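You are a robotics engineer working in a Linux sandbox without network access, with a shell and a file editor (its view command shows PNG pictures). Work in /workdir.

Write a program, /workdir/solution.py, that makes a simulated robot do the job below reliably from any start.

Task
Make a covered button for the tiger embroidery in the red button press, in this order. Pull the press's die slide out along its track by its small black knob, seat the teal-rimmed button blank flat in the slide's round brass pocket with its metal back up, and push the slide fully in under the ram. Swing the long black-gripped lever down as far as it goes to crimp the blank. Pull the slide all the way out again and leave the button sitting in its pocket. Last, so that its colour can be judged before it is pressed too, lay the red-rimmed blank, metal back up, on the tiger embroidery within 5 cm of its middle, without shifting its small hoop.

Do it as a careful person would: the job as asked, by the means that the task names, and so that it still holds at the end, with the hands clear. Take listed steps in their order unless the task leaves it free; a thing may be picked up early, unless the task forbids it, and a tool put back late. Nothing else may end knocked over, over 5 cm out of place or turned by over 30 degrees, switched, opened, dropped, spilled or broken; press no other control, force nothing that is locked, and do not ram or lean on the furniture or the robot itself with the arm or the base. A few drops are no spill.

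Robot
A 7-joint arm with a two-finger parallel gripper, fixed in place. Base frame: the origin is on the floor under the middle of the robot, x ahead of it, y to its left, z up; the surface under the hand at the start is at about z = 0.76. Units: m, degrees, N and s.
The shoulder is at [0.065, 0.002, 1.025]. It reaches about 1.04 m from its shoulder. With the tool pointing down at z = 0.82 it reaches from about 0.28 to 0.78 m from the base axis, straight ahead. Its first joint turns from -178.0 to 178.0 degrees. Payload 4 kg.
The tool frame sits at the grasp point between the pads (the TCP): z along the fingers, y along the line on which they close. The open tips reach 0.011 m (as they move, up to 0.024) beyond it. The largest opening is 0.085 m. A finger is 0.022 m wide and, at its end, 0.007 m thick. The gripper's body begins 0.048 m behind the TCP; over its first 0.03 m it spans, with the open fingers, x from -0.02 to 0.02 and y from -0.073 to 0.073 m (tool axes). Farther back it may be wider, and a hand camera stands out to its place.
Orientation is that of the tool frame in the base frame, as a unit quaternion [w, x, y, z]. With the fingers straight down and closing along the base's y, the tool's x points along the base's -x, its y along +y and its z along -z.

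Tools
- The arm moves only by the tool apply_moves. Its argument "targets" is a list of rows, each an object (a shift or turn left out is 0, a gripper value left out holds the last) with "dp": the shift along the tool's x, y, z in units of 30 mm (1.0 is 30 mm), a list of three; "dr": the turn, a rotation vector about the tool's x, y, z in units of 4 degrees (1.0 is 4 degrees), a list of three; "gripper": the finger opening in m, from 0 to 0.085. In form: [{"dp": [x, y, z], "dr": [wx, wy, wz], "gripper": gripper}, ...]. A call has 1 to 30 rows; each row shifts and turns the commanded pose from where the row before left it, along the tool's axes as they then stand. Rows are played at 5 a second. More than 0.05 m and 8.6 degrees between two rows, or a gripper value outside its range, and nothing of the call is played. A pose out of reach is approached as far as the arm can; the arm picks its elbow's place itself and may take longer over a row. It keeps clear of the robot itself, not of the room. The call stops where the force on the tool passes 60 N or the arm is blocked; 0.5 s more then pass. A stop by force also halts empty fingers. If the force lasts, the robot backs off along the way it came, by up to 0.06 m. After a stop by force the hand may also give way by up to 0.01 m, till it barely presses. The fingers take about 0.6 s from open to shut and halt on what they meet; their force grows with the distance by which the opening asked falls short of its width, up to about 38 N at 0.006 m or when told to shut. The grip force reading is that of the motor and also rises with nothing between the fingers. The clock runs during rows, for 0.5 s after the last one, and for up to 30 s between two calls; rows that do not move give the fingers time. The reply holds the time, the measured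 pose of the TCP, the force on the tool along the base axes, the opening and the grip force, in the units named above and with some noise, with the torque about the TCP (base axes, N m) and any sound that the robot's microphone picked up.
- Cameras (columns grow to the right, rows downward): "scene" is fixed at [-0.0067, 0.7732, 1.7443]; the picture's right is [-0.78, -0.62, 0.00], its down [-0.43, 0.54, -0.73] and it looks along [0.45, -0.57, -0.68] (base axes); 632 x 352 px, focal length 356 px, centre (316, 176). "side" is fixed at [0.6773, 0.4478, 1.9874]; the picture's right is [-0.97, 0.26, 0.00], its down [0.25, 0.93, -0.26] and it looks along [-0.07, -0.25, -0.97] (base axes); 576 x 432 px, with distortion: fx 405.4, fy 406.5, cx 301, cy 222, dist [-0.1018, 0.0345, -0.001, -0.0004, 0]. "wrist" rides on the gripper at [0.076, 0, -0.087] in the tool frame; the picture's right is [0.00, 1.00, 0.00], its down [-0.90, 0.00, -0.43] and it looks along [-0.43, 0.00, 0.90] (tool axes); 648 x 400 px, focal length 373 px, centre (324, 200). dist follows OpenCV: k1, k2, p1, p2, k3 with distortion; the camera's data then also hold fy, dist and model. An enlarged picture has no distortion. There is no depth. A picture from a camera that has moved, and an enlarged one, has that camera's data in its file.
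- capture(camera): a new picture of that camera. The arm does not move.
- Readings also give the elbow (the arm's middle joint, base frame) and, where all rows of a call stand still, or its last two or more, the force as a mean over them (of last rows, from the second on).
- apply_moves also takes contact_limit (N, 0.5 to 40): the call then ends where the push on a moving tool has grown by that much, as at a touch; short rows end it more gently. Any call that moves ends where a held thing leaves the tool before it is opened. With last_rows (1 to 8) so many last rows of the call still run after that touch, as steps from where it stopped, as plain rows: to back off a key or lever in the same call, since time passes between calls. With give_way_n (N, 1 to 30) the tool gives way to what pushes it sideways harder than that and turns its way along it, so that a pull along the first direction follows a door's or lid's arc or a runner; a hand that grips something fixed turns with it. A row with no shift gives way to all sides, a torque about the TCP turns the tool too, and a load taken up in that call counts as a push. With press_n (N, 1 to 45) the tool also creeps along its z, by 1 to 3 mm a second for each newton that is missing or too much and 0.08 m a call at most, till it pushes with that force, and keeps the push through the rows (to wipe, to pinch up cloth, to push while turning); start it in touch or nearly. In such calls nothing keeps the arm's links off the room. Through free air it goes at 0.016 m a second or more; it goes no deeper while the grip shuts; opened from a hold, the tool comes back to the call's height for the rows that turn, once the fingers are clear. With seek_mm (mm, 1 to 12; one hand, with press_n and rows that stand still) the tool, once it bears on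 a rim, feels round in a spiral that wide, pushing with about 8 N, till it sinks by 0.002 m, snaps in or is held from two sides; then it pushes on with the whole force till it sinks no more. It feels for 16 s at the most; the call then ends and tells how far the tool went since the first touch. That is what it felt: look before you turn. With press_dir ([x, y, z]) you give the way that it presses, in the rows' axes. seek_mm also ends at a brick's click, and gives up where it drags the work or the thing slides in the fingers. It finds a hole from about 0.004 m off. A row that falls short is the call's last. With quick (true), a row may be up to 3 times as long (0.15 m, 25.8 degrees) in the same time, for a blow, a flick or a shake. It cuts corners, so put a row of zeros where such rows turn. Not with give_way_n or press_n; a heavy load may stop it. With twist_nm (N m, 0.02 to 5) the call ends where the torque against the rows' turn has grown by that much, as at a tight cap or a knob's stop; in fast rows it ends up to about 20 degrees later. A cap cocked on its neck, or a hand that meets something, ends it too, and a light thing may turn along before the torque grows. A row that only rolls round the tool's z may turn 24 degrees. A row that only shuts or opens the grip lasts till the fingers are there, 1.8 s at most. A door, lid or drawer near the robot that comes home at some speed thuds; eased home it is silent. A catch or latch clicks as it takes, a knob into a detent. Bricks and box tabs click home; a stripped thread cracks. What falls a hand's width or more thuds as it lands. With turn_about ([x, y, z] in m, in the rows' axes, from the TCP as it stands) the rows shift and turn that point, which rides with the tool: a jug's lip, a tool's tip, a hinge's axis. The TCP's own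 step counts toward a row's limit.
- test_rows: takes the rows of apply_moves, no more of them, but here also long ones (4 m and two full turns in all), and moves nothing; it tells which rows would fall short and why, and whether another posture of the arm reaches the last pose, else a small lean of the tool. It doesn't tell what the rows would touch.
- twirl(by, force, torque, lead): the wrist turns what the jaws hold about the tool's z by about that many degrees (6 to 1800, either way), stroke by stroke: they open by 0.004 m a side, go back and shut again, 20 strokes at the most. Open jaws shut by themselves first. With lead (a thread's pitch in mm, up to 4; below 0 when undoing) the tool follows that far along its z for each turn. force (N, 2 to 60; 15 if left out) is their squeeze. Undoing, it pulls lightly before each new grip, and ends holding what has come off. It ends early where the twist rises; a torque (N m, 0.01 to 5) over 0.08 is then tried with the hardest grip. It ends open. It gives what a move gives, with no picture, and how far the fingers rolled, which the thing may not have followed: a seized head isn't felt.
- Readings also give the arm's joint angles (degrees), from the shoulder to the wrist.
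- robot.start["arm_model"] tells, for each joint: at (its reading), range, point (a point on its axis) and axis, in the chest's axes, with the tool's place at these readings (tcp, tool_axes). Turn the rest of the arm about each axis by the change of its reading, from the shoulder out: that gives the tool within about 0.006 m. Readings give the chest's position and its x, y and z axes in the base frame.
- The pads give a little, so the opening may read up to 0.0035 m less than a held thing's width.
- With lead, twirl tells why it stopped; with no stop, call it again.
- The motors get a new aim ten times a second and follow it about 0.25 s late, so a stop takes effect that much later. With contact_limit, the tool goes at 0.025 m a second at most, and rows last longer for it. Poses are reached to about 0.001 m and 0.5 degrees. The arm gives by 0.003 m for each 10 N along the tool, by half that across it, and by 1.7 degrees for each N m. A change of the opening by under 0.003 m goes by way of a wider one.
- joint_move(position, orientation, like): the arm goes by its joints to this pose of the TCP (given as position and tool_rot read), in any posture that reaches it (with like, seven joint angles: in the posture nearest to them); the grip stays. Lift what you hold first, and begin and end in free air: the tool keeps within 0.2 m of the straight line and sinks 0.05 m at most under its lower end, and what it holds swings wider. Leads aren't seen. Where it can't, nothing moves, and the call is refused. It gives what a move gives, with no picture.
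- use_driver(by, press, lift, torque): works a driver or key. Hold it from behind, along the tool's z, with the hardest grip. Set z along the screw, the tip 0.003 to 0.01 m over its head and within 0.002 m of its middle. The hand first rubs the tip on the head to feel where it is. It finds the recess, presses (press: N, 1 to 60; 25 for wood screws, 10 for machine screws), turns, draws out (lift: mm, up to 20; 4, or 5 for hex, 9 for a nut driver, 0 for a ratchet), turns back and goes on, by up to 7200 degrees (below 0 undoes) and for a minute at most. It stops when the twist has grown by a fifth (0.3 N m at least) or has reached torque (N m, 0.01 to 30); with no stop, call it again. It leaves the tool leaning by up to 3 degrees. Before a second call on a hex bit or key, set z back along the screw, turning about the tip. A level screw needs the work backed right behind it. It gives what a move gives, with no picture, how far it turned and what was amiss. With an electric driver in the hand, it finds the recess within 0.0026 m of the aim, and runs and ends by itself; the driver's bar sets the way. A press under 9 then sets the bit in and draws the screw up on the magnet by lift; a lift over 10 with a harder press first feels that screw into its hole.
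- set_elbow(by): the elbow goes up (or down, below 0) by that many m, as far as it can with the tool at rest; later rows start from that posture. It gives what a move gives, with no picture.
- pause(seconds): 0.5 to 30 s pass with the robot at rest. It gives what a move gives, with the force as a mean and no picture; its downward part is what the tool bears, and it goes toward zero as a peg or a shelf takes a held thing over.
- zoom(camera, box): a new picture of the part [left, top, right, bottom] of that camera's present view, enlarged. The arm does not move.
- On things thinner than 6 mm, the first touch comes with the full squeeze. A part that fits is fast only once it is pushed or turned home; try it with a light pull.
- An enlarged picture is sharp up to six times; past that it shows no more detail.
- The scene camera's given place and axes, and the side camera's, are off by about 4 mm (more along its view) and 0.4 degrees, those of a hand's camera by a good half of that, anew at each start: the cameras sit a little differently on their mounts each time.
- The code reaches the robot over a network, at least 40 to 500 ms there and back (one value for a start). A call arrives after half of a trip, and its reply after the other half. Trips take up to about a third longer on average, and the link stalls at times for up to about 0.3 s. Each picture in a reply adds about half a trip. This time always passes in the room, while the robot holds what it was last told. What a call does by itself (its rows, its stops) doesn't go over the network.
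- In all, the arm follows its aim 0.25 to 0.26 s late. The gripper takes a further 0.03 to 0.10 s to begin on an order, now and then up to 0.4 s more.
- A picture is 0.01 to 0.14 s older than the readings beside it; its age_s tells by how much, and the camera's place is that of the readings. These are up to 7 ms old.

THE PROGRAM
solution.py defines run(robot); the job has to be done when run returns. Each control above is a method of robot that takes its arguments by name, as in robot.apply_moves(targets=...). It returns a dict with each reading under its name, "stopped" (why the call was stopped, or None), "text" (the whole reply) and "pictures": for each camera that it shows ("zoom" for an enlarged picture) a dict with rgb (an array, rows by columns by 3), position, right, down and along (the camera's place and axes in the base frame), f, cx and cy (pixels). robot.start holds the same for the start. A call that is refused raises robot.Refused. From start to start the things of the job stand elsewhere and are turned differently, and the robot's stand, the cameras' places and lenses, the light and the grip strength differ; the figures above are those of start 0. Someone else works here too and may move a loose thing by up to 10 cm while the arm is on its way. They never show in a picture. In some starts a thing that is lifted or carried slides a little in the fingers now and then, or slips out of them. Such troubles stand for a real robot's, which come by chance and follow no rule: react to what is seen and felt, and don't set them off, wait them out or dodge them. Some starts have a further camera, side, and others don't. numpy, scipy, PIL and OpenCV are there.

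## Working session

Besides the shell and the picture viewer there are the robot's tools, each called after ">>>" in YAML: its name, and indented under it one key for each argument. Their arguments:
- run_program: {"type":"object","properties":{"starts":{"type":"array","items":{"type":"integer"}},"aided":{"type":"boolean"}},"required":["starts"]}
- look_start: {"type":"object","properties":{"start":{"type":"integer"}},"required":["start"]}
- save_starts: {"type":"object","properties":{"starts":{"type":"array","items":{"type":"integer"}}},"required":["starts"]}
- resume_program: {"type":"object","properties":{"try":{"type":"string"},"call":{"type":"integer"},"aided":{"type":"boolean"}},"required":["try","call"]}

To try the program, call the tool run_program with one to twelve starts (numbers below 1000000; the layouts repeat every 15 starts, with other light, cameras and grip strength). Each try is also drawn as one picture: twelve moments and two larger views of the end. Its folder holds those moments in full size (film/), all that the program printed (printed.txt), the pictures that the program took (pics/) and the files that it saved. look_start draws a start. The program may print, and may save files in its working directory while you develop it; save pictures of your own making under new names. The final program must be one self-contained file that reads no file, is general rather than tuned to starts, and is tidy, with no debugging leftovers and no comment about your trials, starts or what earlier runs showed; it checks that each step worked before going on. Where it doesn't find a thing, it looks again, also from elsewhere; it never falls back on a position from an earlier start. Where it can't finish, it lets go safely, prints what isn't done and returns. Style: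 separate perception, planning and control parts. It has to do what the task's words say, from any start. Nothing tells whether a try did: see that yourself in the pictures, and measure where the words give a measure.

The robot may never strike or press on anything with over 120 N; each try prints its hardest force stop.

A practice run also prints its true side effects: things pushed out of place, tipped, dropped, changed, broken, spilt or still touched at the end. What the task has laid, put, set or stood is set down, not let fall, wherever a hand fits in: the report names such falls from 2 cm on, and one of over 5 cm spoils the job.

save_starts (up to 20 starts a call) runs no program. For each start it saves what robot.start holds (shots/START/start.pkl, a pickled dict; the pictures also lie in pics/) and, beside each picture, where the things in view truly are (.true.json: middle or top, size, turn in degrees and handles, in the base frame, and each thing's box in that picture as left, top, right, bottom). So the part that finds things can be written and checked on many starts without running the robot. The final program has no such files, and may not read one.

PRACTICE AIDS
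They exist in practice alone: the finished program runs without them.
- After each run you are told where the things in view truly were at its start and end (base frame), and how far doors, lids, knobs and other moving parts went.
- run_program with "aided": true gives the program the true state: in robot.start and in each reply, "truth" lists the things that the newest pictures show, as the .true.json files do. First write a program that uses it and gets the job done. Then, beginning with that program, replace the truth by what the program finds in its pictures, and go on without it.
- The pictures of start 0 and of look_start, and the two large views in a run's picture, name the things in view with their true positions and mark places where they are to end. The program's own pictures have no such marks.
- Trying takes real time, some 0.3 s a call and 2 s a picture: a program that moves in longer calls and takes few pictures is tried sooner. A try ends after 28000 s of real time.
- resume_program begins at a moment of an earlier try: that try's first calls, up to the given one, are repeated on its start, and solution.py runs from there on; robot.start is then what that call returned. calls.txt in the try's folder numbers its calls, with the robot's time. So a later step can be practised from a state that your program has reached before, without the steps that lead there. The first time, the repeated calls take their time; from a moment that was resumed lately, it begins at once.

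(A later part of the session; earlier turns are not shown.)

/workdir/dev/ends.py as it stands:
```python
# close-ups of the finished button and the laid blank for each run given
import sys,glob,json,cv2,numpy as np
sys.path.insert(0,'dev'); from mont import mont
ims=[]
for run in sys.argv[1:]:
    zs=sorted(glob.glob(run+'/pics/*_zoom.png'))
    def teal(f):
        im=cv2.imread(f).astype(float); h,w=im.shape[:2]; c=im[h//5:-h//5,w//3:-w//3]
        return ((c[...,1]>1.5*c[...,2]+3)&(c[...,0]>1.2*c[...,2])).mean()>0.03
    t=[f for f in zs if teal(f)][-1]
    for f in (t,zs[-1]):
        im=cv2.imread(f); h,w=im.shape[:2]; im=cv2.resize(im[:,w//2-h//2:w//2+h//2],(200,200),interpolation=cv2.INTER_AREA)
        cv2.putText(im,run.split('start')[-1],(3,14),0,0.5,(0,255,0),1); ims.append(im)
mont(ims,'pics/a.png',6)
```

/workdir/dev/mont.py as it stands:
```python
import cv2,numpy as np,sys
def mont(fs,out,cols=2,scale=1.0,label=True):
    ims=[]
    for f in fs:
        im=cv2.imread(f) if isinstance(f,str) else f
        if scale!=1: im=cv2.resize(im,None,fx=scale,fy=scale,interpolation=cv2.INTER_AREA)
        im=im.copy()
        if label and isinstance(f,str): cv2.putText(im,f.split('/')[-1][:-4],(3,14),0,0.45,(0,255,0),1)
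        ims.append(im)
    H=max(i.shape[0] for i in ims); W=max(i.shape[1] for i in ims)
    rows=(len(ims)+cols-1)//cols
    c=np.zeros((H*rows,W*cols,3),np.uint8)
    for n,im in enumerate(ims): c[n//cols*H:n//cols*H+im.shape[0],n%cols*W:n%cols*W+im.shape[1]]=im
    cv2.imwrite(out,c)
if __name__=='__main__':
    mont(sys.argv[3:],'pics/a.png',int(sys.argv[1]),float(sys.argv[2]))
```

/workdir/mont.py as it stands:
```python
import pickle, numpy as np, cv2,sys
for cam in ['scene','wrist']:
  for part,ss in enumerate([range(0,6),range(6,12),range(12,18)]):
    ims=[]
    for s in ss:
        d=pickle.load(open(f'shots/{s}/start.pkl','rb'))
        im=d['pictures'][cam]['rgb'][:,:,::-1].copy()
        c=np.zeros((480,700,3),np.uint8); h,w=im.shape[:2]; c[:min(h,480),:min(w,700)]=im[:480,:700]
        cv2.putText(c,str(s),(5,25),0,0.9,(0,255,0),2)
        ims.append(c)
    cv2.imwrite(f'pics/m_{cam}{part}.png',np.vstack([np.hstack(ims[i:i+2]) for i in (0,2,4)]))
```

>>> run_program:
  starts: [200,201,202,203,204,205,206,207,208,209,210,211]

```text
start 200: the program ran to its end; ended at 273 s after 162 calls; force stops 0; side effects: none; picture: runs/041_start200/film.png
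truly, at the start (base frame, m): die slide middle [0.849, 0.01, 0.78], slid to 0.0 (shut 0.0, open 0.08); button blank middle [0.507, 0.059, 0.767], turned 66.0 degrees; press die top [0.86, 0.01, 0.784], turned -90.0 degrees; press lever middle [0.887, -0.024, 0.984], turned to -0.0 degrees (shut 0.0, open 90.0); button blank middle [0.357, 0.324, 0.767], turned -7.0 degrees; tiger embroidery hoop middle [0.528, 0.566, 0.767], turned -16.0 degrees; winder crank middle [0.534, -0.03, 0.823], turned to 0.0 degrees (shut 0.0, open 360.0); winder chuck middle [0.565, 0.07, 0.806], turned to 0.0 degrees (shut 0.0, open 360.0); floss cone middle [0.565, 0.18, 0.824], turned -90.0 degrees
truly, at the end (base frame, m): die slide middle [0.769, 0.01, 0.78], slid to 0.08 (shut 0.0, open 0.08); button blank middle [0.78, 0.01, 0.793], turned 64.0 degrees; press die top [0.78, 0.01, 0.784], turned -90.0 degrees; press lever middle [0.887, -0.024, 0.984], turned to -0.0 degrees (shut 0.0, open 90.0); button blank middle [0.54, 0.546, 0.779], turned -112.0 degrees; tiger embroidery hoop middle [0.528, 0.566, 0.767], turned -16.0 degrees; parked thread middle [0.495, 0.513, 0.771]; parked thread middle [0.49, 0.556, 0.776]; parked thread middle [0.564, 0.518, 0.772]; parked thread middle [0.567, 0.519, 0.772]; parked thread middle [0.487, 0.552, 0.773]; parked thread middle [0.568, 0.52, 0.772]; parked thread middle [0.479, 0.558, 0.773]; parked thread middle [0.478, 0.561, 0.773]; parked thread middle [0.483, 0.575, 0.772]; linen cloth middle [0.489, 0.548, 0.764]
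truly, parts that move: die slide slides from 0 (shut) to 80 (open) mm: 0 at the start, 0 to 80 on the way, 80 at the end; press lever turns from 0 (shut) to 90 (open) degrees: -0 at the start, -0 to 84.6 on the way, -0 at the end; winder crank turns from 0 (shut) to 360 (open) degrees: 0 at the start, 0 to 0 on the way, 0 at the end; winder chuck turns from 0 (shut) to 360 (open) degrees: 0 at the start, 0 to 0 on the way, 0 at the end; press ram slides from -1 (shut) to 31 (open) mm: 0 at the start, 0 to 28.2 on the way, 0 at the end; bobbin box lid turns from 0 (shut) to 100 (open) degrees: -0 at the start, -0 to -0 on the way, -0 at the end; hoop thumb screw turns from -360 (shut) to 360 (open) degrees: -0 at the start, -0 to -0 on the way, -0 at the end
Done: find the press.
Done: pull the slide out.
Done: seat the teal blank in the pocket.
Done: push the slide in.
Done: crimp the blank.
Done: pull the slide out again.
Setback (lay the red blank on the embroidery): the red blank is no longer where it was.
Done: lay the red blank on the embroidery.

start 201: the program ran to its end; ended at 267 s after 149 calls; force stops 0; side effects: none; picture: runs/041_start201/film.png
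truly, at the start (base frame, m): die slide middle [0.849, -0.09, 0.78], slid to 0.0 (shut 0.0, open 0.08); button blank middle [0.361, 0.039, 0.767], turned -89.0 degrees; press die top [0.86, -0.09, 0.784], turned -90.0 degrees; press lever middle [0.887, -0.124, 0.984], turned to -0.0 degrees (shut 0.0, open 90.0); button blank middle [0.372, 0.329, 0.767], turned -1.0 degrees; tiger embroidery hoop middle [0.57, 0.492, 0.767], turned 156.0 degrees; floss cone middle [0.565, 0.08, 0.824], turned -90.0 degrees
truly, at the end (base frame, m): die slide middle [0.769, -0.09, 0.78], slid to 0.08 (shut 0.0, open 0.08); button blank middle [0.779, -0.091, 0.793], turned 135.0 degrees; press die top [0.78, -0.09, 0.784], turned -90.0 degrees; press lever middle [0.887, -0.124, 0.984], turned to -0.0 degrees (shut 0.0, open 90.0); button blank middle [0.556, 0.51, 0.779], turned -93.0 degrees; tiger embroidery hoop middle [0.57, 0.492, 0.767], turned 156.0 degrees; parked thread middle [0.559, 0.45, 0.773]; parked thread middle [0.56, 0.45, 0.773]; parked thread middle [0.538, 0.472, 0.772]; hoop thumb screw middle [0.569, 0.43, 0.769], turned to 0.0 degrees (shut -360.0, open 360.0); parked thread middle [0.526, 0.478, 0.77]; parked thread middle [0.608, 0.497, 0.776]; parked thread middle [0.515, 0.471, 0.769]; parked thread middle [0.613, 0.477, 0.772]; parked thread middle [0.62, 0.489, 0.773]; parked thread middle [0.612, 0.5, 0.773]
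truly, parts that move: die slide slides from 0 (shut) to 80 (open) mm: 0 at the start, 0 to 80 on the way, 80 at the end; press lever turns from 0 (shut) to 90 (open) degrees: -0 at the start, -0 to 84.4 on the way, -0 at the end; winder chuck turns from 0 (shut) to 360 (open) degrees: 0 at the start, 0 to 0 on the way, 0 at the end; winder crank turns from 0 (shut) to 360 (open) degrees: 0 at the start, 0 to 0 on the way, 0 at the end; practice hoop screw turns from -360 (shut) to 0 (open) degrees: 0 at the start, 0 to 0 on the way, 0 at the end; press ram slides from -1 (shut) to 31 (open) mm: 0 at the start, 0 to 28.1 on the way, 0 at the end; bobbin box lid turns from 0 (shut) to 100 (open) degrees: -0 at the start, -0 to -0 on the way, -0 at the end; hoop thumb screw turns from -360 (shut) to 360 (open) degrees: 0 at the start, 0 to 0 on the way, 0 at the end
Done: find the press.
Done: pull the slide out.
Done: seat the teal blank in the pocket.
Done: push the slide in.
Done: crimp the blank.
Done: pull the slide out again.
Setback (lay the red blank on the embroidery): the red blank is no longer where it was.
Done: lay the red blank on the embroidery.

start 202: the program ran to its end; ended at 263 s after 150 calls; force stops 0; side effects: none; picture: runs/041_start202/film.png
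truly, at the start (base frame, m): die slide middle [0.502, -0.699, 0.78], slid to 0.0 (shut 0.0, open 0.08); button blank middle [0.212, -0.226, 0.767], turned -99.0 degrees; press die top [0.509, -0.707, 0.784], turned -135.0 degrees; press lever middle [0.504, -0.75, 0.984], turned to -0.0 degrees (shut 0.0, open 90.0); button blank middle [0.421, -0.052, 0.767], turned 124.0 degrees; tiger embroidery hoop middle [0.689, -0.114, 0.767], turned 173.0 degrees
truly, at the end (base frame, m): die slide middle [0.445, -0.643, 0.78], slid to 0.08 (shut 0.0, open 0.08); button blank middle [0.452, -0.65, 0.793], turned 110.0 degrees; press die top [0.453, -0.65, 0.784], turned -135.0 degrees; press lever middle [0.504, -0.75, 0.984], turned to -0.0 degrees (shut 0.0, open 90.0); button blank middle [0.672, -0.1, 0.779], turned -25.0 degrees; tiger embroidery hoop middle [0.689, -0.114, 0.767], turned 173.0 degrees; parked thread middle [0.664, -0.142, 0.772]; parked thread middle [0.651, -0.139, 0.77]; parked thread middle [0.642, -0.15, 0.769]; parked thread middle [0.643, -0.074, 0.772]; parked thread middle [0.692, -0.158, 0.772]; parked thread middle [0.643, -0.075, 0.772]; parked thread middle [0.646, -0.072, 0.772]; parked thread middle [0.694, -0.158, 0.772]; parked thread middle [0.725, -0.098, 0.776]; hoop thumb screw middle [0.707, -0.174, 0.769], turned to 0.0 degrees (shut -360.0, open 360.0)
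truly, parts that move: die slide slides from 0 (shut) to 80 (open) mm: 0 at the start, 0 to 80 on the way, 80 at the end; press lever turns from 0 (shut) to 90 (open) degrees: -0 at the start, -0 to 84.6 on the way, -0 at the end; press ram slides from -1 (shut) to 31 (open) mm: 0 at the start, 0 to 28.2 on the way, 0 at the end; winder chuck turns from 0 (shut) to 360 (open) degrees: 0 at the start, 0 to 0 on the way, 0 at the end; winder crank turns from 0 (shut) to 360 (open) degrees: 0 at the start, 0 to 0 on the way, 0 at the end; hoop thumb screw turns from -360 (shut) to 360 (open) degrees: 0 at the start, 0 to 0 on the way, 0 at the end
Done: find the press.
Done: pull the slide out.
Done: seat the teal blank in the pocket.
Done: push the slide in.
Done: crimp the blank.
Done: pull the slide out again.
Done: lay the red blank on the embroidery.

start 203: the program ran to its end; ended at 291 s after 147 calls; force stops 0; side effects: none; picture: runs/041_start203/film.png
truly, at the start (base frame, m): die slide middle [0.799, -0.14, 0.78], slid to 0.0 (shut 0.0, open 0.08); button blank middle [0.452, -0.037, 0.767], turned -135.0 degrees; press die top [0.81, -0.14, 0.784], turned -90.0 degrees; press lever middle [0.837, -0.174, 0.984], turned to -0.0 degrees (shut 0.0, open 90.0); button blank middle [0.417, 0.065, 0.767], turned -62.0 degrees; tiger embroidery hoop middle [0.605, 0.412, 0.767], turned -79.0 degrees; floss cone middle [0.515, 0.03, 0.824], turned -90.0 degrees
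truly, at the end (base frame, m): die slide middle [0.719, -0.14, 0.78], slid to 0.08 (shut 0.0, open 0.08); button blank middle [0.73, -0.139, 0.793], turned -132.0 degrees; press die top [0.73, -0.14, 0.784], turned -90.0 degrees; press lever middle [0.837, -0.174, 0.984], turned to -0.0 degrees (shut 0.0, open 90.0); button blank middle [0.593, 0.388, 0.779], turned 61.0 degrees; tiger embroidery hoop middle [0.605, 0.412, 0.767], turned -79.0 degrees; parked thread middle [0.581, 0.355, 0.772]; parked thread middle [0.579, 0.357, 0.772]; parked thread middle [0.583, 0.355, 0.772]; parked thread middle [0.579, 0.44, 0.776]; parked thread middle [0.544, 0.416, 0.771]; parked thread middle [0.64, 0.397, 0.772]; parked thread middle [0.575, 0.441, 0.773]; parked thread middle [0.642, 0.383, 0.77]; parked thread middle [0.576, 0.45, 0.773]; parked thread middle [0.578, 0.454, 0.773]
truly, parts that move: die slide slides from 0 (shut) to 80 (open) mm: 0 at the start, 0 to 80 on the way, 80 at the end; press lever turns from 0 (shut) to 90 (open) degrees: -0 at the start, -0 to 84.5 on the way, -0 at the end; press ram slides from -1 (shut) to 31 (open) mm: 0 at the start, 0 to 28.2 on the way, 0 at the end; winder chuck turns from 0 (shut) to 360 (open) degrees: 0 at the start, 0 to 0 on the way, 0 at the end; winder crank turns from 0 (shut) to 360 (open) degrees: 0 at the start, 0 to 0 on the way, 0 at the end; bobbin box lid turns from 0 (shut) to 100 (open) degrees: -0 at the start, -0 to -0 on the way, -0 at the end; practice hoop screw turns from -360 (shut) to 0 (open) degrees: 0 at the start, 0 to 0 on the way, 0 at the end; hoop thumb screw turns from -360 (shut) to 360 (open) degrees: -0 at the start, -0 to -0 on the way, -0 at the end
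Done: find the press.
Done: pull the slide out.
Done: seat the teal blank in the pocket.
Done: push the slide in.
Done: crimp the blank.
Done: pull the slide out again.
Done: lay the red blank on the embroidery.

start 204: the program ran to its end; ended at 290 s after 139 calls; force stops 0; side effects: none; picture: runs/041_start204/film.png
truly, at the start (base frame, m): die slide middle [0.849, 0.01, 0.78], slid to 0.0 (shut 0.0, open 0.08); button blank middle [0.473, 0.033, 0.767], turned -132.0 degrees; press die top [0.86, 0.01, 0.784], turned -90.0 degrees; press lever middle [0.887, -0.024, 0.984], turned to -0.0 degrees (shut 0.0, open 90.0); button blank middle [0.421, 0.3, 0.767], turned -4.0 degrees; tiger embroidery hoop middle [0.651, 0.576, 0.767], turned -37.0 degrees
truly, at the end (base frame, m): die slide middle [0.77, 0.01, 0.78], slid to 0.0795 (shut 0.0, open 0.08); button blank middle [0.781, 0.01, 0.793], turned -119.0 degrees; press die top [0.78, 0.01, 0.784], turned -90.0 degrees; press lever middle [0.887, -0.024, 0.984], turned to -0.0 degrees (shut 0.0, open 90.0); button blank middle [0.656, 0.549, 0.779], turned -31.0 degrees; tiger embroidery hoop middle [0.651, 0.576, 0.767], turned -37.0 degrees; parked thread middle [0.602, 0.538, 0.771]; parked thread middle [0.668, 0.518, 0.772]; parked thread middle [0.672, 0.518, 0.772]; parked thread middle [0.673, 0.519, 0.772]; parked thread middle [0.613, 0.58, 0.776]; parked thread middle [0.608, 0.577, 0.773]; parked thread middle [0.603, 0.586, 0.773]; parked thread middle [0.603, 0.589, 0.773]; linen cloth middle [0.609, 0.573, 0.764]; parked thread middle [0.612, 0.599, 0.772]
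truly, parts that move: die slide slides from 0 (shut) to 80 (open) mm: 0 at the start, 0 to 79.6 on the way, 79.5 at the end; press lever turns from 0 (shut) to 90 (open) degrees: -0 at the start, -0 to 84.6 on the way, -0 at the end; press ram slides from -1 (shut) to 31 (open) mm: 0 at the start, 0 to 28.2 on the way, 0 at the end; winder chuck turns from 0 (shut) to 360 (open) degrees: 0 at the start, 0 to 0 on the way, 0 at the end; winder crank turns from 0 (shut) to 360 (open) degrees: 0 at the start, 0 to 0 on the way, 0 at the end; bobbin box lid turns from 0 (shut) to 100 (open) degrees: -0 at the start, -0 to -0 on the way, -0 at the end; needle tin lid turns from 0 (shut) to 120 (open) degrees: -0 at the start, -0 to -0 on the way, -0 at the end
Done: find the press.
Done: pull the slide out.
Done: seat the teal blank in the pocket.
Done: push the slide in.
Done: crimp the blank.
Done: pull the slide out again.
Done: lay the red blank on the embroidery.

start 205: the program ran to its end; ended at 242 s after 143 calls; force stops 0; side effects: none; picture: runs/041_start205/film.png
truly, at the start (base frame, m): die slide middle [0.799, -0.14, 0.78], slid to 0.0 (shut 0.0, open 0.08); button blank middle [0.332, -0.119, 0.767], turned 79.0 degrees; press die top [0.81, -0.14, 0.784], turned -90.0 degrees; press lever middle [0.837, -0.174, 0.984], turned to -0.0 degrees (shut 0.0, open 90.0); button blank middle [0.324, 0.165, 0.767], turned 104.0 degrees; tiger embroidery hoop middle [0.533, 0.398, 0.767], turned -4.0 degrees
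truly, at the end (base frame, m): die slide middle [0.719, -0.14, 0.78], slid to 0.08 (shut 0.0, open 0.08); button blank middle [0.73, -0.139, 0.793], turned -160.0 degrees; press die top [0.73, -0.14, 0.784], turned -90.0 degrees; press lever middle [0.837, -0.174, 0.984], turned to -0.0 degrees (shut 0.0, open 90.0); button blank middle [0.55, 0.382, 0.779], turned 20.0 degrees; tiger embroidery hoop middle [0.533, 0.398, 0.767], turned -4.0 degrees; parked thread middle [0.499, 0.38, 0.776]; parked thread middle [0.512, 0.34, 0.771]; parked thread middle [0.496, 0.376, 0.773]; parked thread middle [0.488, 0.38, 0.773]; parked thread middle [0.485, 0.383, 0.773]; parked thread middle [0.488, 0.396, 0.772]; linen cloth middle [0.499, 0.373, 0.764]; parked thread middle [0.579, 0.358, 0.772]; parked thread middle [0.582, 0.36, 0.772]; parked thread middle [0.582, 0.362, 0.772]
truly, parts that move: die slide slides from 0 (shut) to 80 (open) mm: 0 at the start, 0 to 80 on the way, 80 at the end; press lever turns from 0 (shut) to 90 (open) degrees: -0 at the start, -0 to 84.5 on the way, -0 at the end; hoop thumb screw turns from -360 (shut) to 360 (open) degrees: -0 at the start, -0 to -0 on the way, -0 at the end; practice hoop screw turns from -360 (shut) to 0 (open) degrees: 0 at the start, 0 to 0 on the way, 0 at the end; press ram slides from -1 (shut) to 31 (open) mm: 0 at the start, 0 to 28.2 on the way, 0 at the end; winder chuck turns from 0 (shut) to 360 (open) degrees: 0 at the start, 0 to 0 on the way, 0 at the end; winder crank turns from 0 (shut) to 360 (open) degrees: 0 at the start, 0 to 0 on the way, 0 at the end; bobbin box lid turns from 0 (shut) to 100 (open) degrees: -0 at the start, -0 to -0 on the way, -0 at the end
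Done: find the press.
Done: pull the slide out.
Done: seat the teal blank in the pocket.
Done: push the slide in.
Done: crimp the blank.
Done: pull the slide out again.
Done: lay the red blank on the embroidery.

start 206: the program ran to its end; ended at 230 s after 149 calls; force stops 0; side effects: none; picture: runs/041_start206/film.png
truly, at the start (base frame, m): die slide middle [0.799, -0.19, 0.78], slid to 0.0 (shut 0.0, open 0.08); button blank middle [0.361, -0.117, 0.767], turned -6.0 degrees; press die top [0.81, -0.19, 0.784], turned -90.0 degrees; press lever middle [0.837, -0.224, 0.984], turned to -0.0 degrees (shut 0.0, open 90.0); button blank middle [0.307, 0.118, 0.767], turned -28.0 degrees; tiger embroidery hoop middle [0.614, 0.551, 0.767], turned -90.0 degrees; winder crank middle [0.484, -0.23, 0.823], turned to 0.0 degrees (shut 0.0, open 360.0); winder chuck middle [0.515, -0.13, 0.806], turned to 0.0 degrees (shut 0.0, open 360.0)
truly, at the end (base frame, m): die slide middle [0.719, -0.19, 0.78], slid to 0.08 (shut 0.0, open 0.08); button blank middle [0.729, -0.191, 0.793], turned -113.0 degrees; press die top [0.73, -0.19, 0.784], turned -90.0 degrees; press lever middle [0.837, -0.224, 0.984], turned to -0.0 degrees (shut 0.0, open 90.0); button blank middle [0.6, 0.533, 0.779], turned -112.0 degrees; tiger embroidery hoop middle [0.614, 0.551, 0.767], turned -90.0 degrees; parked thread middle [0.579, 0.5, 0.772]; parked thread middle [0.577, 0.503, 0.772]; parked thread middle [0.581, 0.5, 0.772]; parked thread middle [0.644, 0.517, 0.77]; parked thread middle [0.645, 0.531, 0.772]; parked thread middle [0.656, 0.509, 0.769]; parked thread middle [0.594, 0.584, 0.776]; parked thread middle [0.657, 0.558, 0.772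]; parked thread middle [0.554, 0.568, 0.771]; parked thread middle [0.657, 0.558, 0.771]
truly, parts that move: die slide slides from 0 (shut) to 80 (open) mm: 0 at the start, 0 to 80 on the way, 80 at the end; press lever turns from 0 (shut) to 90 (open) degrees: -0 at the start, -0 to 84.5 on the way, -0 at the end; winder crank turns from 0 (shut) to 360 (open) degrees: 0 at the start, 0 to 0 on the way, 0 at the end; winder chuck turns from 0 (shut) to 360 (open) degrees: 0 at the start, 0 to 0 on the way, 0 at the end; press ram slides from -1 (shut) to 31 (open) mm: 0 at the start, 0 to 28.2 on the way, 0 at the end; bobbin box lid turns from 0 (shut) to 100 (open) degrees: -0 at the start, -0 to -0 on the way, -0 at the end
Done: find the press.
Done: pull the slide out.
Done: seat the teal blank in the pocket.
Done: push the slide in.
Done: crimp the blank.
Done: pull the slide out again.
Done: lay the red blank on the embroidery.

start 207: the program ran to its end; ended at 281 s after 141 calls; force stops 0; side effects: none; picture: runs/041_start207/film.png
truly, at the start (base frame, m): die slide middle [0.799, -0.14, 0.78], slid to 0.0 (shut 0.0, open 0.08); button blank middle [0.271, -0.037, 0.767], turned -136.0 degrees; press die top [0.81, -0.14, 0.784], turned -90.0 degrees; press lever middle [0.837, -0.174, 0.984], turned to -0.0 degrees (shut 0.0, open 90.0); button blank middle [0.382, 0.188, 0.767], turned 10.0 degrees; tiger embroidery hoop middle [0.56, 0.431, 0.767], turned -132.0 degrees; winder crank middle [0.484, -0.18, 0.823], turned to 0.0 degrees (shut 0.0, open 360.0); winder chuck middle [0.515, -0.08, 0.806], turned to 0.0 degrees (shut 0.0, open 360.0); floss cone middle [0.515, 0.03, 0.824], turned -90.0 degrees;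 empty spool middle [0.615, 0.0, 0.78], turned -90.0 degrees
truly, at the end (base frame, m): die slide middle [0.719, -0.14, 0.78], slid to 0.08 (shut 0.0, open 0.08); button blank middle [0.729, -0.139, 0.793], turned 78.0 degrees; press die top [0.73, -0.14, 0.784], turned -90.0 degrees; press lever middle [0.837, -0.174, 0.984], turned to -0.0 degrees (shut 0.0, open 90.0); button blank middle [0.54, 0.421, 0.779], turned -140.0 degrees; tiger embroidery hoop middle [0.56, 0.431, 0.767], turned -132.0 degrees; parked thread middle [0.569, 0.394, 0.772]; parked thread middle [0.56, 0.385, 0.77]; parked thread middle [0.5, 0.416, 0.772]; parked thread middle [0.501, 0.415, 0.772]; parked thread middle [0.501, 0.42, 0.772]; parked thread middle [0.563, 0.372, 0.769]; parked thread middle [0.597, 0.407, 0.774]; parked thread middle [0.597, 0.408, 0.773]; parked thread middle [0.565, 0.474, 0.773]; hoop thumb screw middle [0.619, 0.41, 0.769], turned to -0.0 degrees (shut -360.0, open 360.0)
truly, parts that move: die slide slides from 0 (shut) to 80 (open) mm: 0 at the start, 0 to 80 on the way, 80 at the end; press lever turns from 0 (shut) to 90 (open) degrees: -0 at the start, -0 to 84.5 on the way, -0 at the end; winder crank turns from 0 (shut) to 360 (open) degrees: 0 at the start, 0 to 0 on the way, 0 at the end; winder chuck turns from 0 (shut) to 360 (open) degrees: 0 at the start, 0 to 0 on the way, 0 at the end; press ram slides from -1 (shut) to 31 (open) mm: 0 at the start, 0 to 28.2 on the way, 0 at the end; bobbin box lid turns from 0 (shut) to 100 (open) degrees: -0 at the start, -0 to -0 on the way, -0 at the end; hoop thumb screw turns from -360 (shut) to 360 (open) degrees: -0 at the start, -0 to -0 on the way, -0 at the end; needle tin lid turns from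 0 (shut) to 120 (open) degrees: -0 at the start, -0 to -0 on the way, -0 at the end
Done: find the press.
Done: pull the slide out.
Done: seat the teal blank in the pocket.
Done: push the slide in.
Done: crimp the blank.
Done: pull the slide out again.
Done: lay the red blank on the embroidery.

start 208: the program ran to its end; ended at 271 s after 150 calls; force stops 0; side effects: none; picture: runs/041_start208/film.png
truly, at the start (base frame, m): die slide middle [0.849, 0.01, 0.78], slid to 0.0 (shut 0.0, open 0.08); button blank middle [0.36, 0.03, 0.767], turned -46.0 degrees; press die top [0.86, 0.01, 0.784], turned -90.0 degrees; press lever middle [0.887, -0.024, 0.984], turned to -0.0 degrees (shut 0.0, open 90.0); button blank middle [0.369, 0.284, 0.767], turned -68.0 degrees; tiger embroidery hoop middle [0.529, 0.604, 0.767], turned -170.0 degrees; winder crank middle [0.534, -0.03, 0.823], turned to 0.0 degrees (shut 0.0, open 360.0); winder chuck middle [0.565, 0.07, 0.806], turned to 0.0 degrees (shut 0.0, open 360.0); floss cone middle [0.565, 0.18, 0.824], turned -90.0 degrees
truly, at the end (base frame, m): die slide middle [0.769, 0.01, 0.78], slid to 0.08 (shut 0.0, open 0.08); button blank middle [0.779, 0.01, 0.793], turned 178.0 degrees; press die top [0.78, 0.01, 0.784], turned -90.0 degrees; press lever middle [0.887, -0.024, 0.984], turned to -0.0 degrees (shut 0.0, open 90.0); button blank middle [0.506, 0.612, 0.779], turned 144.0 degrees; tiger embroidery hoop middle [0.529, 0.604, 0.767], turned -170.0 degrees; parked thread middle [0.515, 0.569, 0.772]; parked thread middle [0.545, 0.563, 0.774]; parked thread middle [0.544, 0.563, 0.773]; parked thread middle [0.501, 0.568, 0.77]; parked thread middle [0.495, 0.555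, 0.769]; hoop thumb screw middle [0.563, 0.552, 0.769], turned to -0.0 degrees (shut -360.0, open 360.0); parked thread middle [0.558, 0.63, 0.776]; parked thread middle [0.573, 0.617, 0.772]; parked thread middle [0.473, 0.629, 0.772]; parked thread middle [0.473, 0.627, 0.772]
truly, parts that move: die slide slides from 0 (shut) to 80 (open) mm: 0 at the start, 0 to 80 on the way, 80 at the end; press lever turns from 0 (shut) to 90 (open) degrees: -0 at the start, -0 to 84.5 on the way, -0 at the end; winder crank turns from 0 (shut) to 360 (open) degrees: 0 at the start, 0 to 0 on the way, 0 at the end; winder chuck turns from 0 (shut) to 360 (open) degrees: 0 at the start, 0 to 0 on the way, 0 at the end; press ram slides from -1 (shut) to 31 (open) mm: 0 at the start, 0 to 28.2 on the way, 0 at the end; hoop thumb screw turns from -360 (shut) to 360 (open) degrees: -0 at the start, -0 to -0 on the way, -0 at the end
Done: find the press.
Done: pull the slide out.
Done: seat the teal blank in the pocket.
Done: push the slide in.
Done: crimp the blank.
Done: pull the slide out again.
Done: lay the red blank on the embroidery.

start 209: the program ran to its end; ended at 259 s after 144 calls; force stops 0; side effects: none; picture: runs/041_start209/film.png
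truly, at the start (base frame, m): die slide middle [0.502, -0.699, 0.78], slid to 0.0 (shut 0.0, open 0.08); button blank middle [0.155, -0.319, 0.767], turned 166.0 degrees; press die top [0.509, -0.707, 0.784], turned -135.0 degrees; press lever middle [0.504, -0.75, 0.984], turned to -0.0 degrees (shut 0.0, open 90.0); button blank middle [0.388, -0.106, 0.767], turned -27.0 degrees; tiger embroidery hoop middle [0.769, 0.166, 0.767], turned -139.0 degrees; winder crank middle [0.25, -0.505, 0.823], turned to 0.0 degrees (shut 0.0, open 360.0); floss cone middle [0.421, -0.378, 0.824], turned -135.0 degrees; winder chuck middle [0.343, -0.456, 0.806], turned to 0.0 degrees (shut 0.0, open 360.0)
truly, at the end (base frame, m): die slide middle [0.445, -0.643, 0.78], slid to 0.08 (shut 0.0, open 0.08); button blank middle [0.451, -0.65, 0.793], turned 5.0 degrees; press die top [0.453, -0.65, 0.784], turned -135.0 degrees; press lever middle [0.504, -0.75, 0.984], turned to -0.0 degrees (shut 0.0, open 90.0); button blank middle [0.747, 0.162, 0.779], turned -141.0 degrees; tiger embroidery hoop middle [0.769, 0.166, 0.767], turned -139.0 degrees; parked thread middle [0.708, 0.158, 0.772]; parked thread middle [0.709, 0.157, 0.772]; parked thread middle [0.709, 0.161, 0.772]; parked thread middle [0.774, 0.128, 0.772]; parked thread middle [0.763, 0.12, 0.77]; parked thread middle [0.765, 0.106, 0.769]; parked thread middle [0.802, 0.138, 0.772]; parked thread middle [0.802, 0.138, 0.771]; parked thread middle [0.779, 0.207, 0.773]; parked thread middle [0.742, 0.221, 0.771]
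truly, parts that move: die slide slides from 0 (shut) to 80 (open) mm: 0 at the start, 0 to 80 on the way, 80 at the end; press lever turns from 0 (shut) to 90 (open) degrees: -0 at the start, -0 to 84.5 on the way, -0 at the end; winder crank turns from 0 (shut) to 360 (open) degrees: 0 at the start, 0 to 0 on the way, 0 at the end; winder chuck turns from 0 (shut) to 360 (open) degrees: 0 at the start, 0 to 0 on the way, 0 at the end; press ram slides from -1 (shut) to 31 (open) mm: 0 at the start, 0 to 28.1 on the way, 0 at the end
Done: find the press.
Done: pull the slide out.
Done: seat the teal blank in the pocket.
Done: push the slide in.
Done: crimp the blank.
Done: pull the slide out again.
Done: lay the red blank on the embroidery.

start 210: the program ran to its end; ended at 261 s after 147 calls; force stops 0; side effects: none; picture: runs/041_start210/film.png
truly, at the start (base frame, m): die slide middle [0.849, 0.01, 0.78], slid to 0.0 (shut 0.0, open 0.08); button blank middle [0.306, 0.126, 0.767], turned 133.0 degrees; press die top [0.86, 0.01, 0.784], turned -90.0 degrees; press lever middle [0.887, -0.024, 0.984], turned to -0.0 degrees (shut 0.0, open 90.0); button blank middle [0.365, 0.408, 0.767], turned 71.0 degrees; tiger embroidery hoop middle [0.613, 0.565, 0.767], turned 10.0 degrees; floss cone middle [0.565, 0.18, 0.824], turned -90.0 degrees
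truly, at the end (base frame, m): die slide middle [0.769, 0.01, 0.78], slid to 0.08 (shut 0.0, open 0.08); button blank middle [0.779, 0.009, 0.793], turned -25.0 degrees; press die top [0.78, 0.01, 0.784], turned -90.0 degrees; press lever middle [0.887, -0.024, 0.984], turned to -0.0 degrees (shut 0.0, open 90.0); button blank middle [0.631, 0.553, 0.779], turned -98.0 degrees; tiger embroidery hoop middle [0.613, 0.565, 0.767], turned 10.0 degrees; parked thread middle [0.584, 0.54, 0.776]; parked thread middle [0.582, 0.535, 0.773]; parked thread middle [0.573, 0.537, 0.773]; parked thread middle [0.57, 0.539, 0.773]; parked thread middle [0.569, 0.553, 0.772]; linen cloth middle [0.586, 0.533, 0.764]; parked thread middle [0.667, 0.537, 0.772]; parked thread middle [0.669, 0.54, 0.772]; parked thread middle [0.669, 0.541, 0.772]; parked thread middle [0.6, 0.606, 0.772]
truly, parts that move: die slide slides from 0 (shut) to 80 (open) mm: 0 at the start, 0 to 80 on the way, 80 at the end; press lever turns from 0 (shut) to 90 (open) degrees: -0 at the start, -0 to 84.4 on the way, -0 at the end; press ram slides from -1 (shut) to 31 (open) mm: 0 at the start, 0 to 28.1 on the way, 0 at the end; winder chuck turns from 0 (shut) to 360 (open) degrees: 0 at the start, 0 to 0 on the way, 0 at the end; winder crank turns from 0 (shut) to 360 (open) degrees: 0 at the start, 0 to 0 on the way, 0 at the end; bobbin box lid turns from 0 (shut) to 100 (open) degrees: -0 at the start, -0 to -0 on the way, -0 at the end; practice hoop screw turns from -360 (shut) to 0 (open) degrees: 0 at the start, 0 to 0 on the way, 0 at the end; needle tin lid turns from 0 (shut) to 120 (open) degrees: -0 at the start, -0 to -0 on the way, -0 at the end
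Done: find the press.
Done: pull the slide out.
Done: seat the teal blank in the pocket.
Done: push the slide in.
Done: crimp the blank.
Done: pull the slide out again.
Done: lay the red blank on the embroidery.

start 211: the program ran to its end; ended at 266 s after 147 calls; force stops 0; side effects: none; picture: runs/041_start211/film.png
truly, at the start (base frame, m): die slide middle [0.799, -0.19, 0.78], slid to 0.0 (shut 0.0, open 0.08); button blank middle [0.354, -0.164, 0.767], turned -90.0 degrees; press die top [0.81, -0.19, 0.784], turned -90.0 degrees; press lever middle [0.837, -0.224, 0.984], turned to -0.0 degrees (shut 0.0, open 90.0); button blank middle [0.394, 0.126, 0.767], turned -161.0 degrees; tiger embroidery hoop middle [0.614, 0.551, 0.767], turned -90.0 degrees; practice hoop middle [0.54, 0.152, 0.765], turned -70.0 degrees; floss cone middle [0.515, -0.02, 0.824], turned -90.0 degrees
truly, at the end (base frame, m): die slide middle [0.719, -0.19, 0.78], slid to 0.08 (shut 0.0, open 0.08); button blank middle [0.731, -0.191, 0.793], turned 27.0 degrees; press die top [0.73, -0.19, 0.784], turned -90.0 degrees; press lever middle [0.837, -0.224, 0.984], turned to -0.0 degrees (shut 0.0, open 90.0); button blank middle [0.6, 0.532, 0.779], turned -52.0 degrees; tiger embroidery hoop middle [0.614, 0.551, 0.767], turned -90.0 degrees; parked thread middle [0.579, 0.5, 0.772]; parked thread middle [0.577, 0.503, 0.772]; parked thread middle [0.581, 0.5, 0.772]; parked thread middle [0.645, 0.531, 0.772]; parked thread middle [0.644, 0.517, 0.77]; parked thread middle [0.594, 0.584, 0.776]; parked thread middle [0.656, 0.509, 0.769]; parked thread middle [0.554, 0.568, 0.771]; parked thread middle [0.589, 0.587, 0.773]; parked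 thread middle [0.657, 0.558, 0.772]
truly, parts that move: die slide slides from 0 (shut) to 80 (open) mm: 0 at the start, 0 to 80 on the way, 80 at the end; press lever turns from 0 (shut) to 90 (open) degrees: -0 at the start, -0 to 84.5 on the way, -0 at the end; press ram slides from -1 (shut) to 31 (open) mm: 0 at the start, 0 to 28.1 on the way, 0 at the end; winder chuck turns from 0 (shut) to 360 (open) degrees: 0 at the start, 0 to 0 on the way, 0 at the end; winder crank turns from 0 (shut) to 360 (open) degrees: 0 at the start, 0 to 0 on the way, 0 at the end
Done: find the press.
Done: pull the slide out.
Done: seat the teal blank in the pocket.
Done: push the slide in.
Done: crimp the blank.
Done: pull the slide out again.
Done: lay the red blank on the embroidery.
```

```bash
cd /workdir; python3 dev/ends.py runs/041_start*; grep -il thud runs/041_start*/calls.txt; head -5 runs/041_start200/calls.txt | cut -c1-200
```

```text
1 7.0 s apply_moves
2 7.1 s capture
3 9.3 s zoom
4 12.2 s apply_moves
5 12.4 s capture
```

View /workdir/pics/a.png

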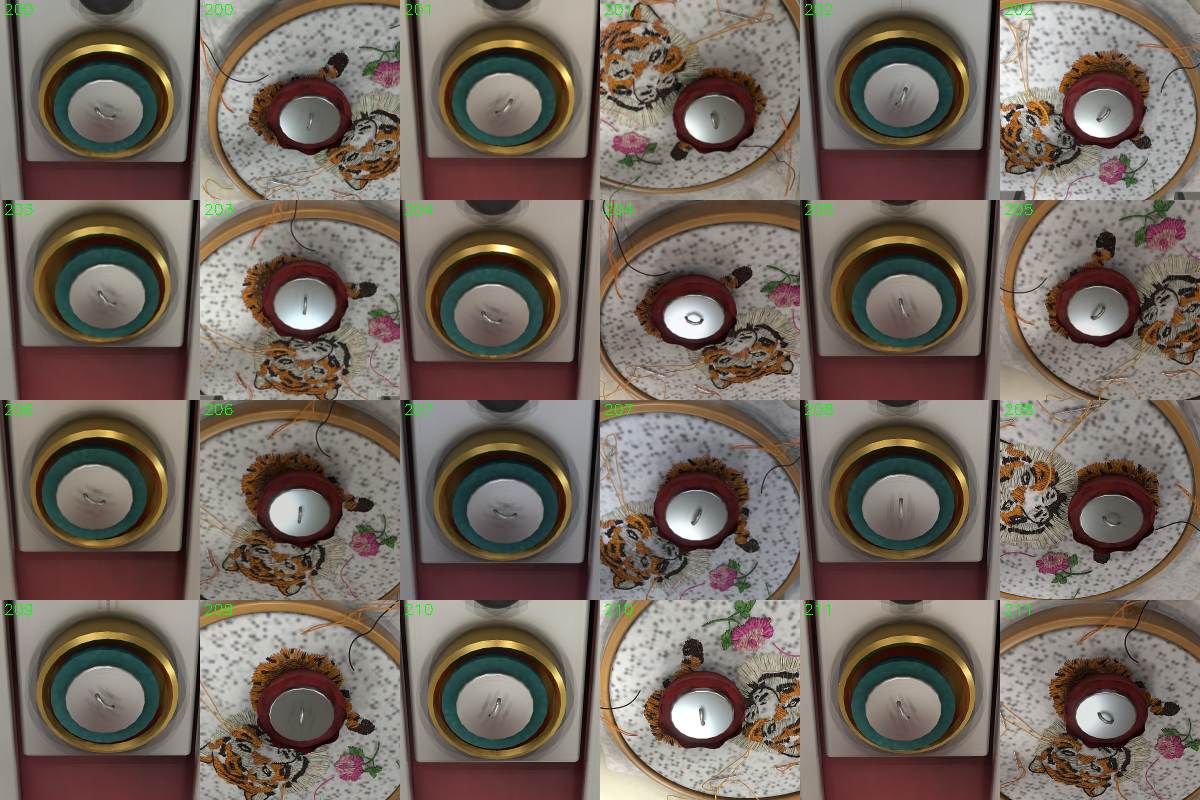

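```bash
cd /workdir; for r in 200 201; do ls runs/041_start$r/pics/*.png | tail -22 | xargs -n1 basename | tr '\n' ' '; echo; done; python3 dev/mont.py 6 0.45 $(ls runs/041_start200/pics/*.png | tail -16 | head -6) $(ls runs/041_start201/pics/*.png | tail -16 | head -6)
```

```text
066_zoom.png 068_zoom.png 070_zoom.png 079_zoom.png 095_wrist.png 139_wrist.png 140_zoom.png 145_wrist.png 146_zoom.png 149_zoom.png 154_wrist.png 155_zoom.png 157_wrist.png 158_zoom.png 162_zoom.png 172_zoom.png 176_wrist.png 178_zoom.png 180_zoom.png 182_zoom.png 190_zoom.png 192_wrist.png 
061_zoom.png 063_zoom.png 066_zoom.png 073_zoom.png 090_wrist.png 131_wrist.png 132_zoom.png 137_wrist.png 138_zoom.png 141_zoom.png 146_wrist.png 147_zoom.png 149_wrist.png 150_zoom.png 153_zoom.png 162_zoom.png 166_wrist.png 168_zoom.png 170_zoom.png 172_zoom.png 176_zoom.png 178_wrist.png 
```

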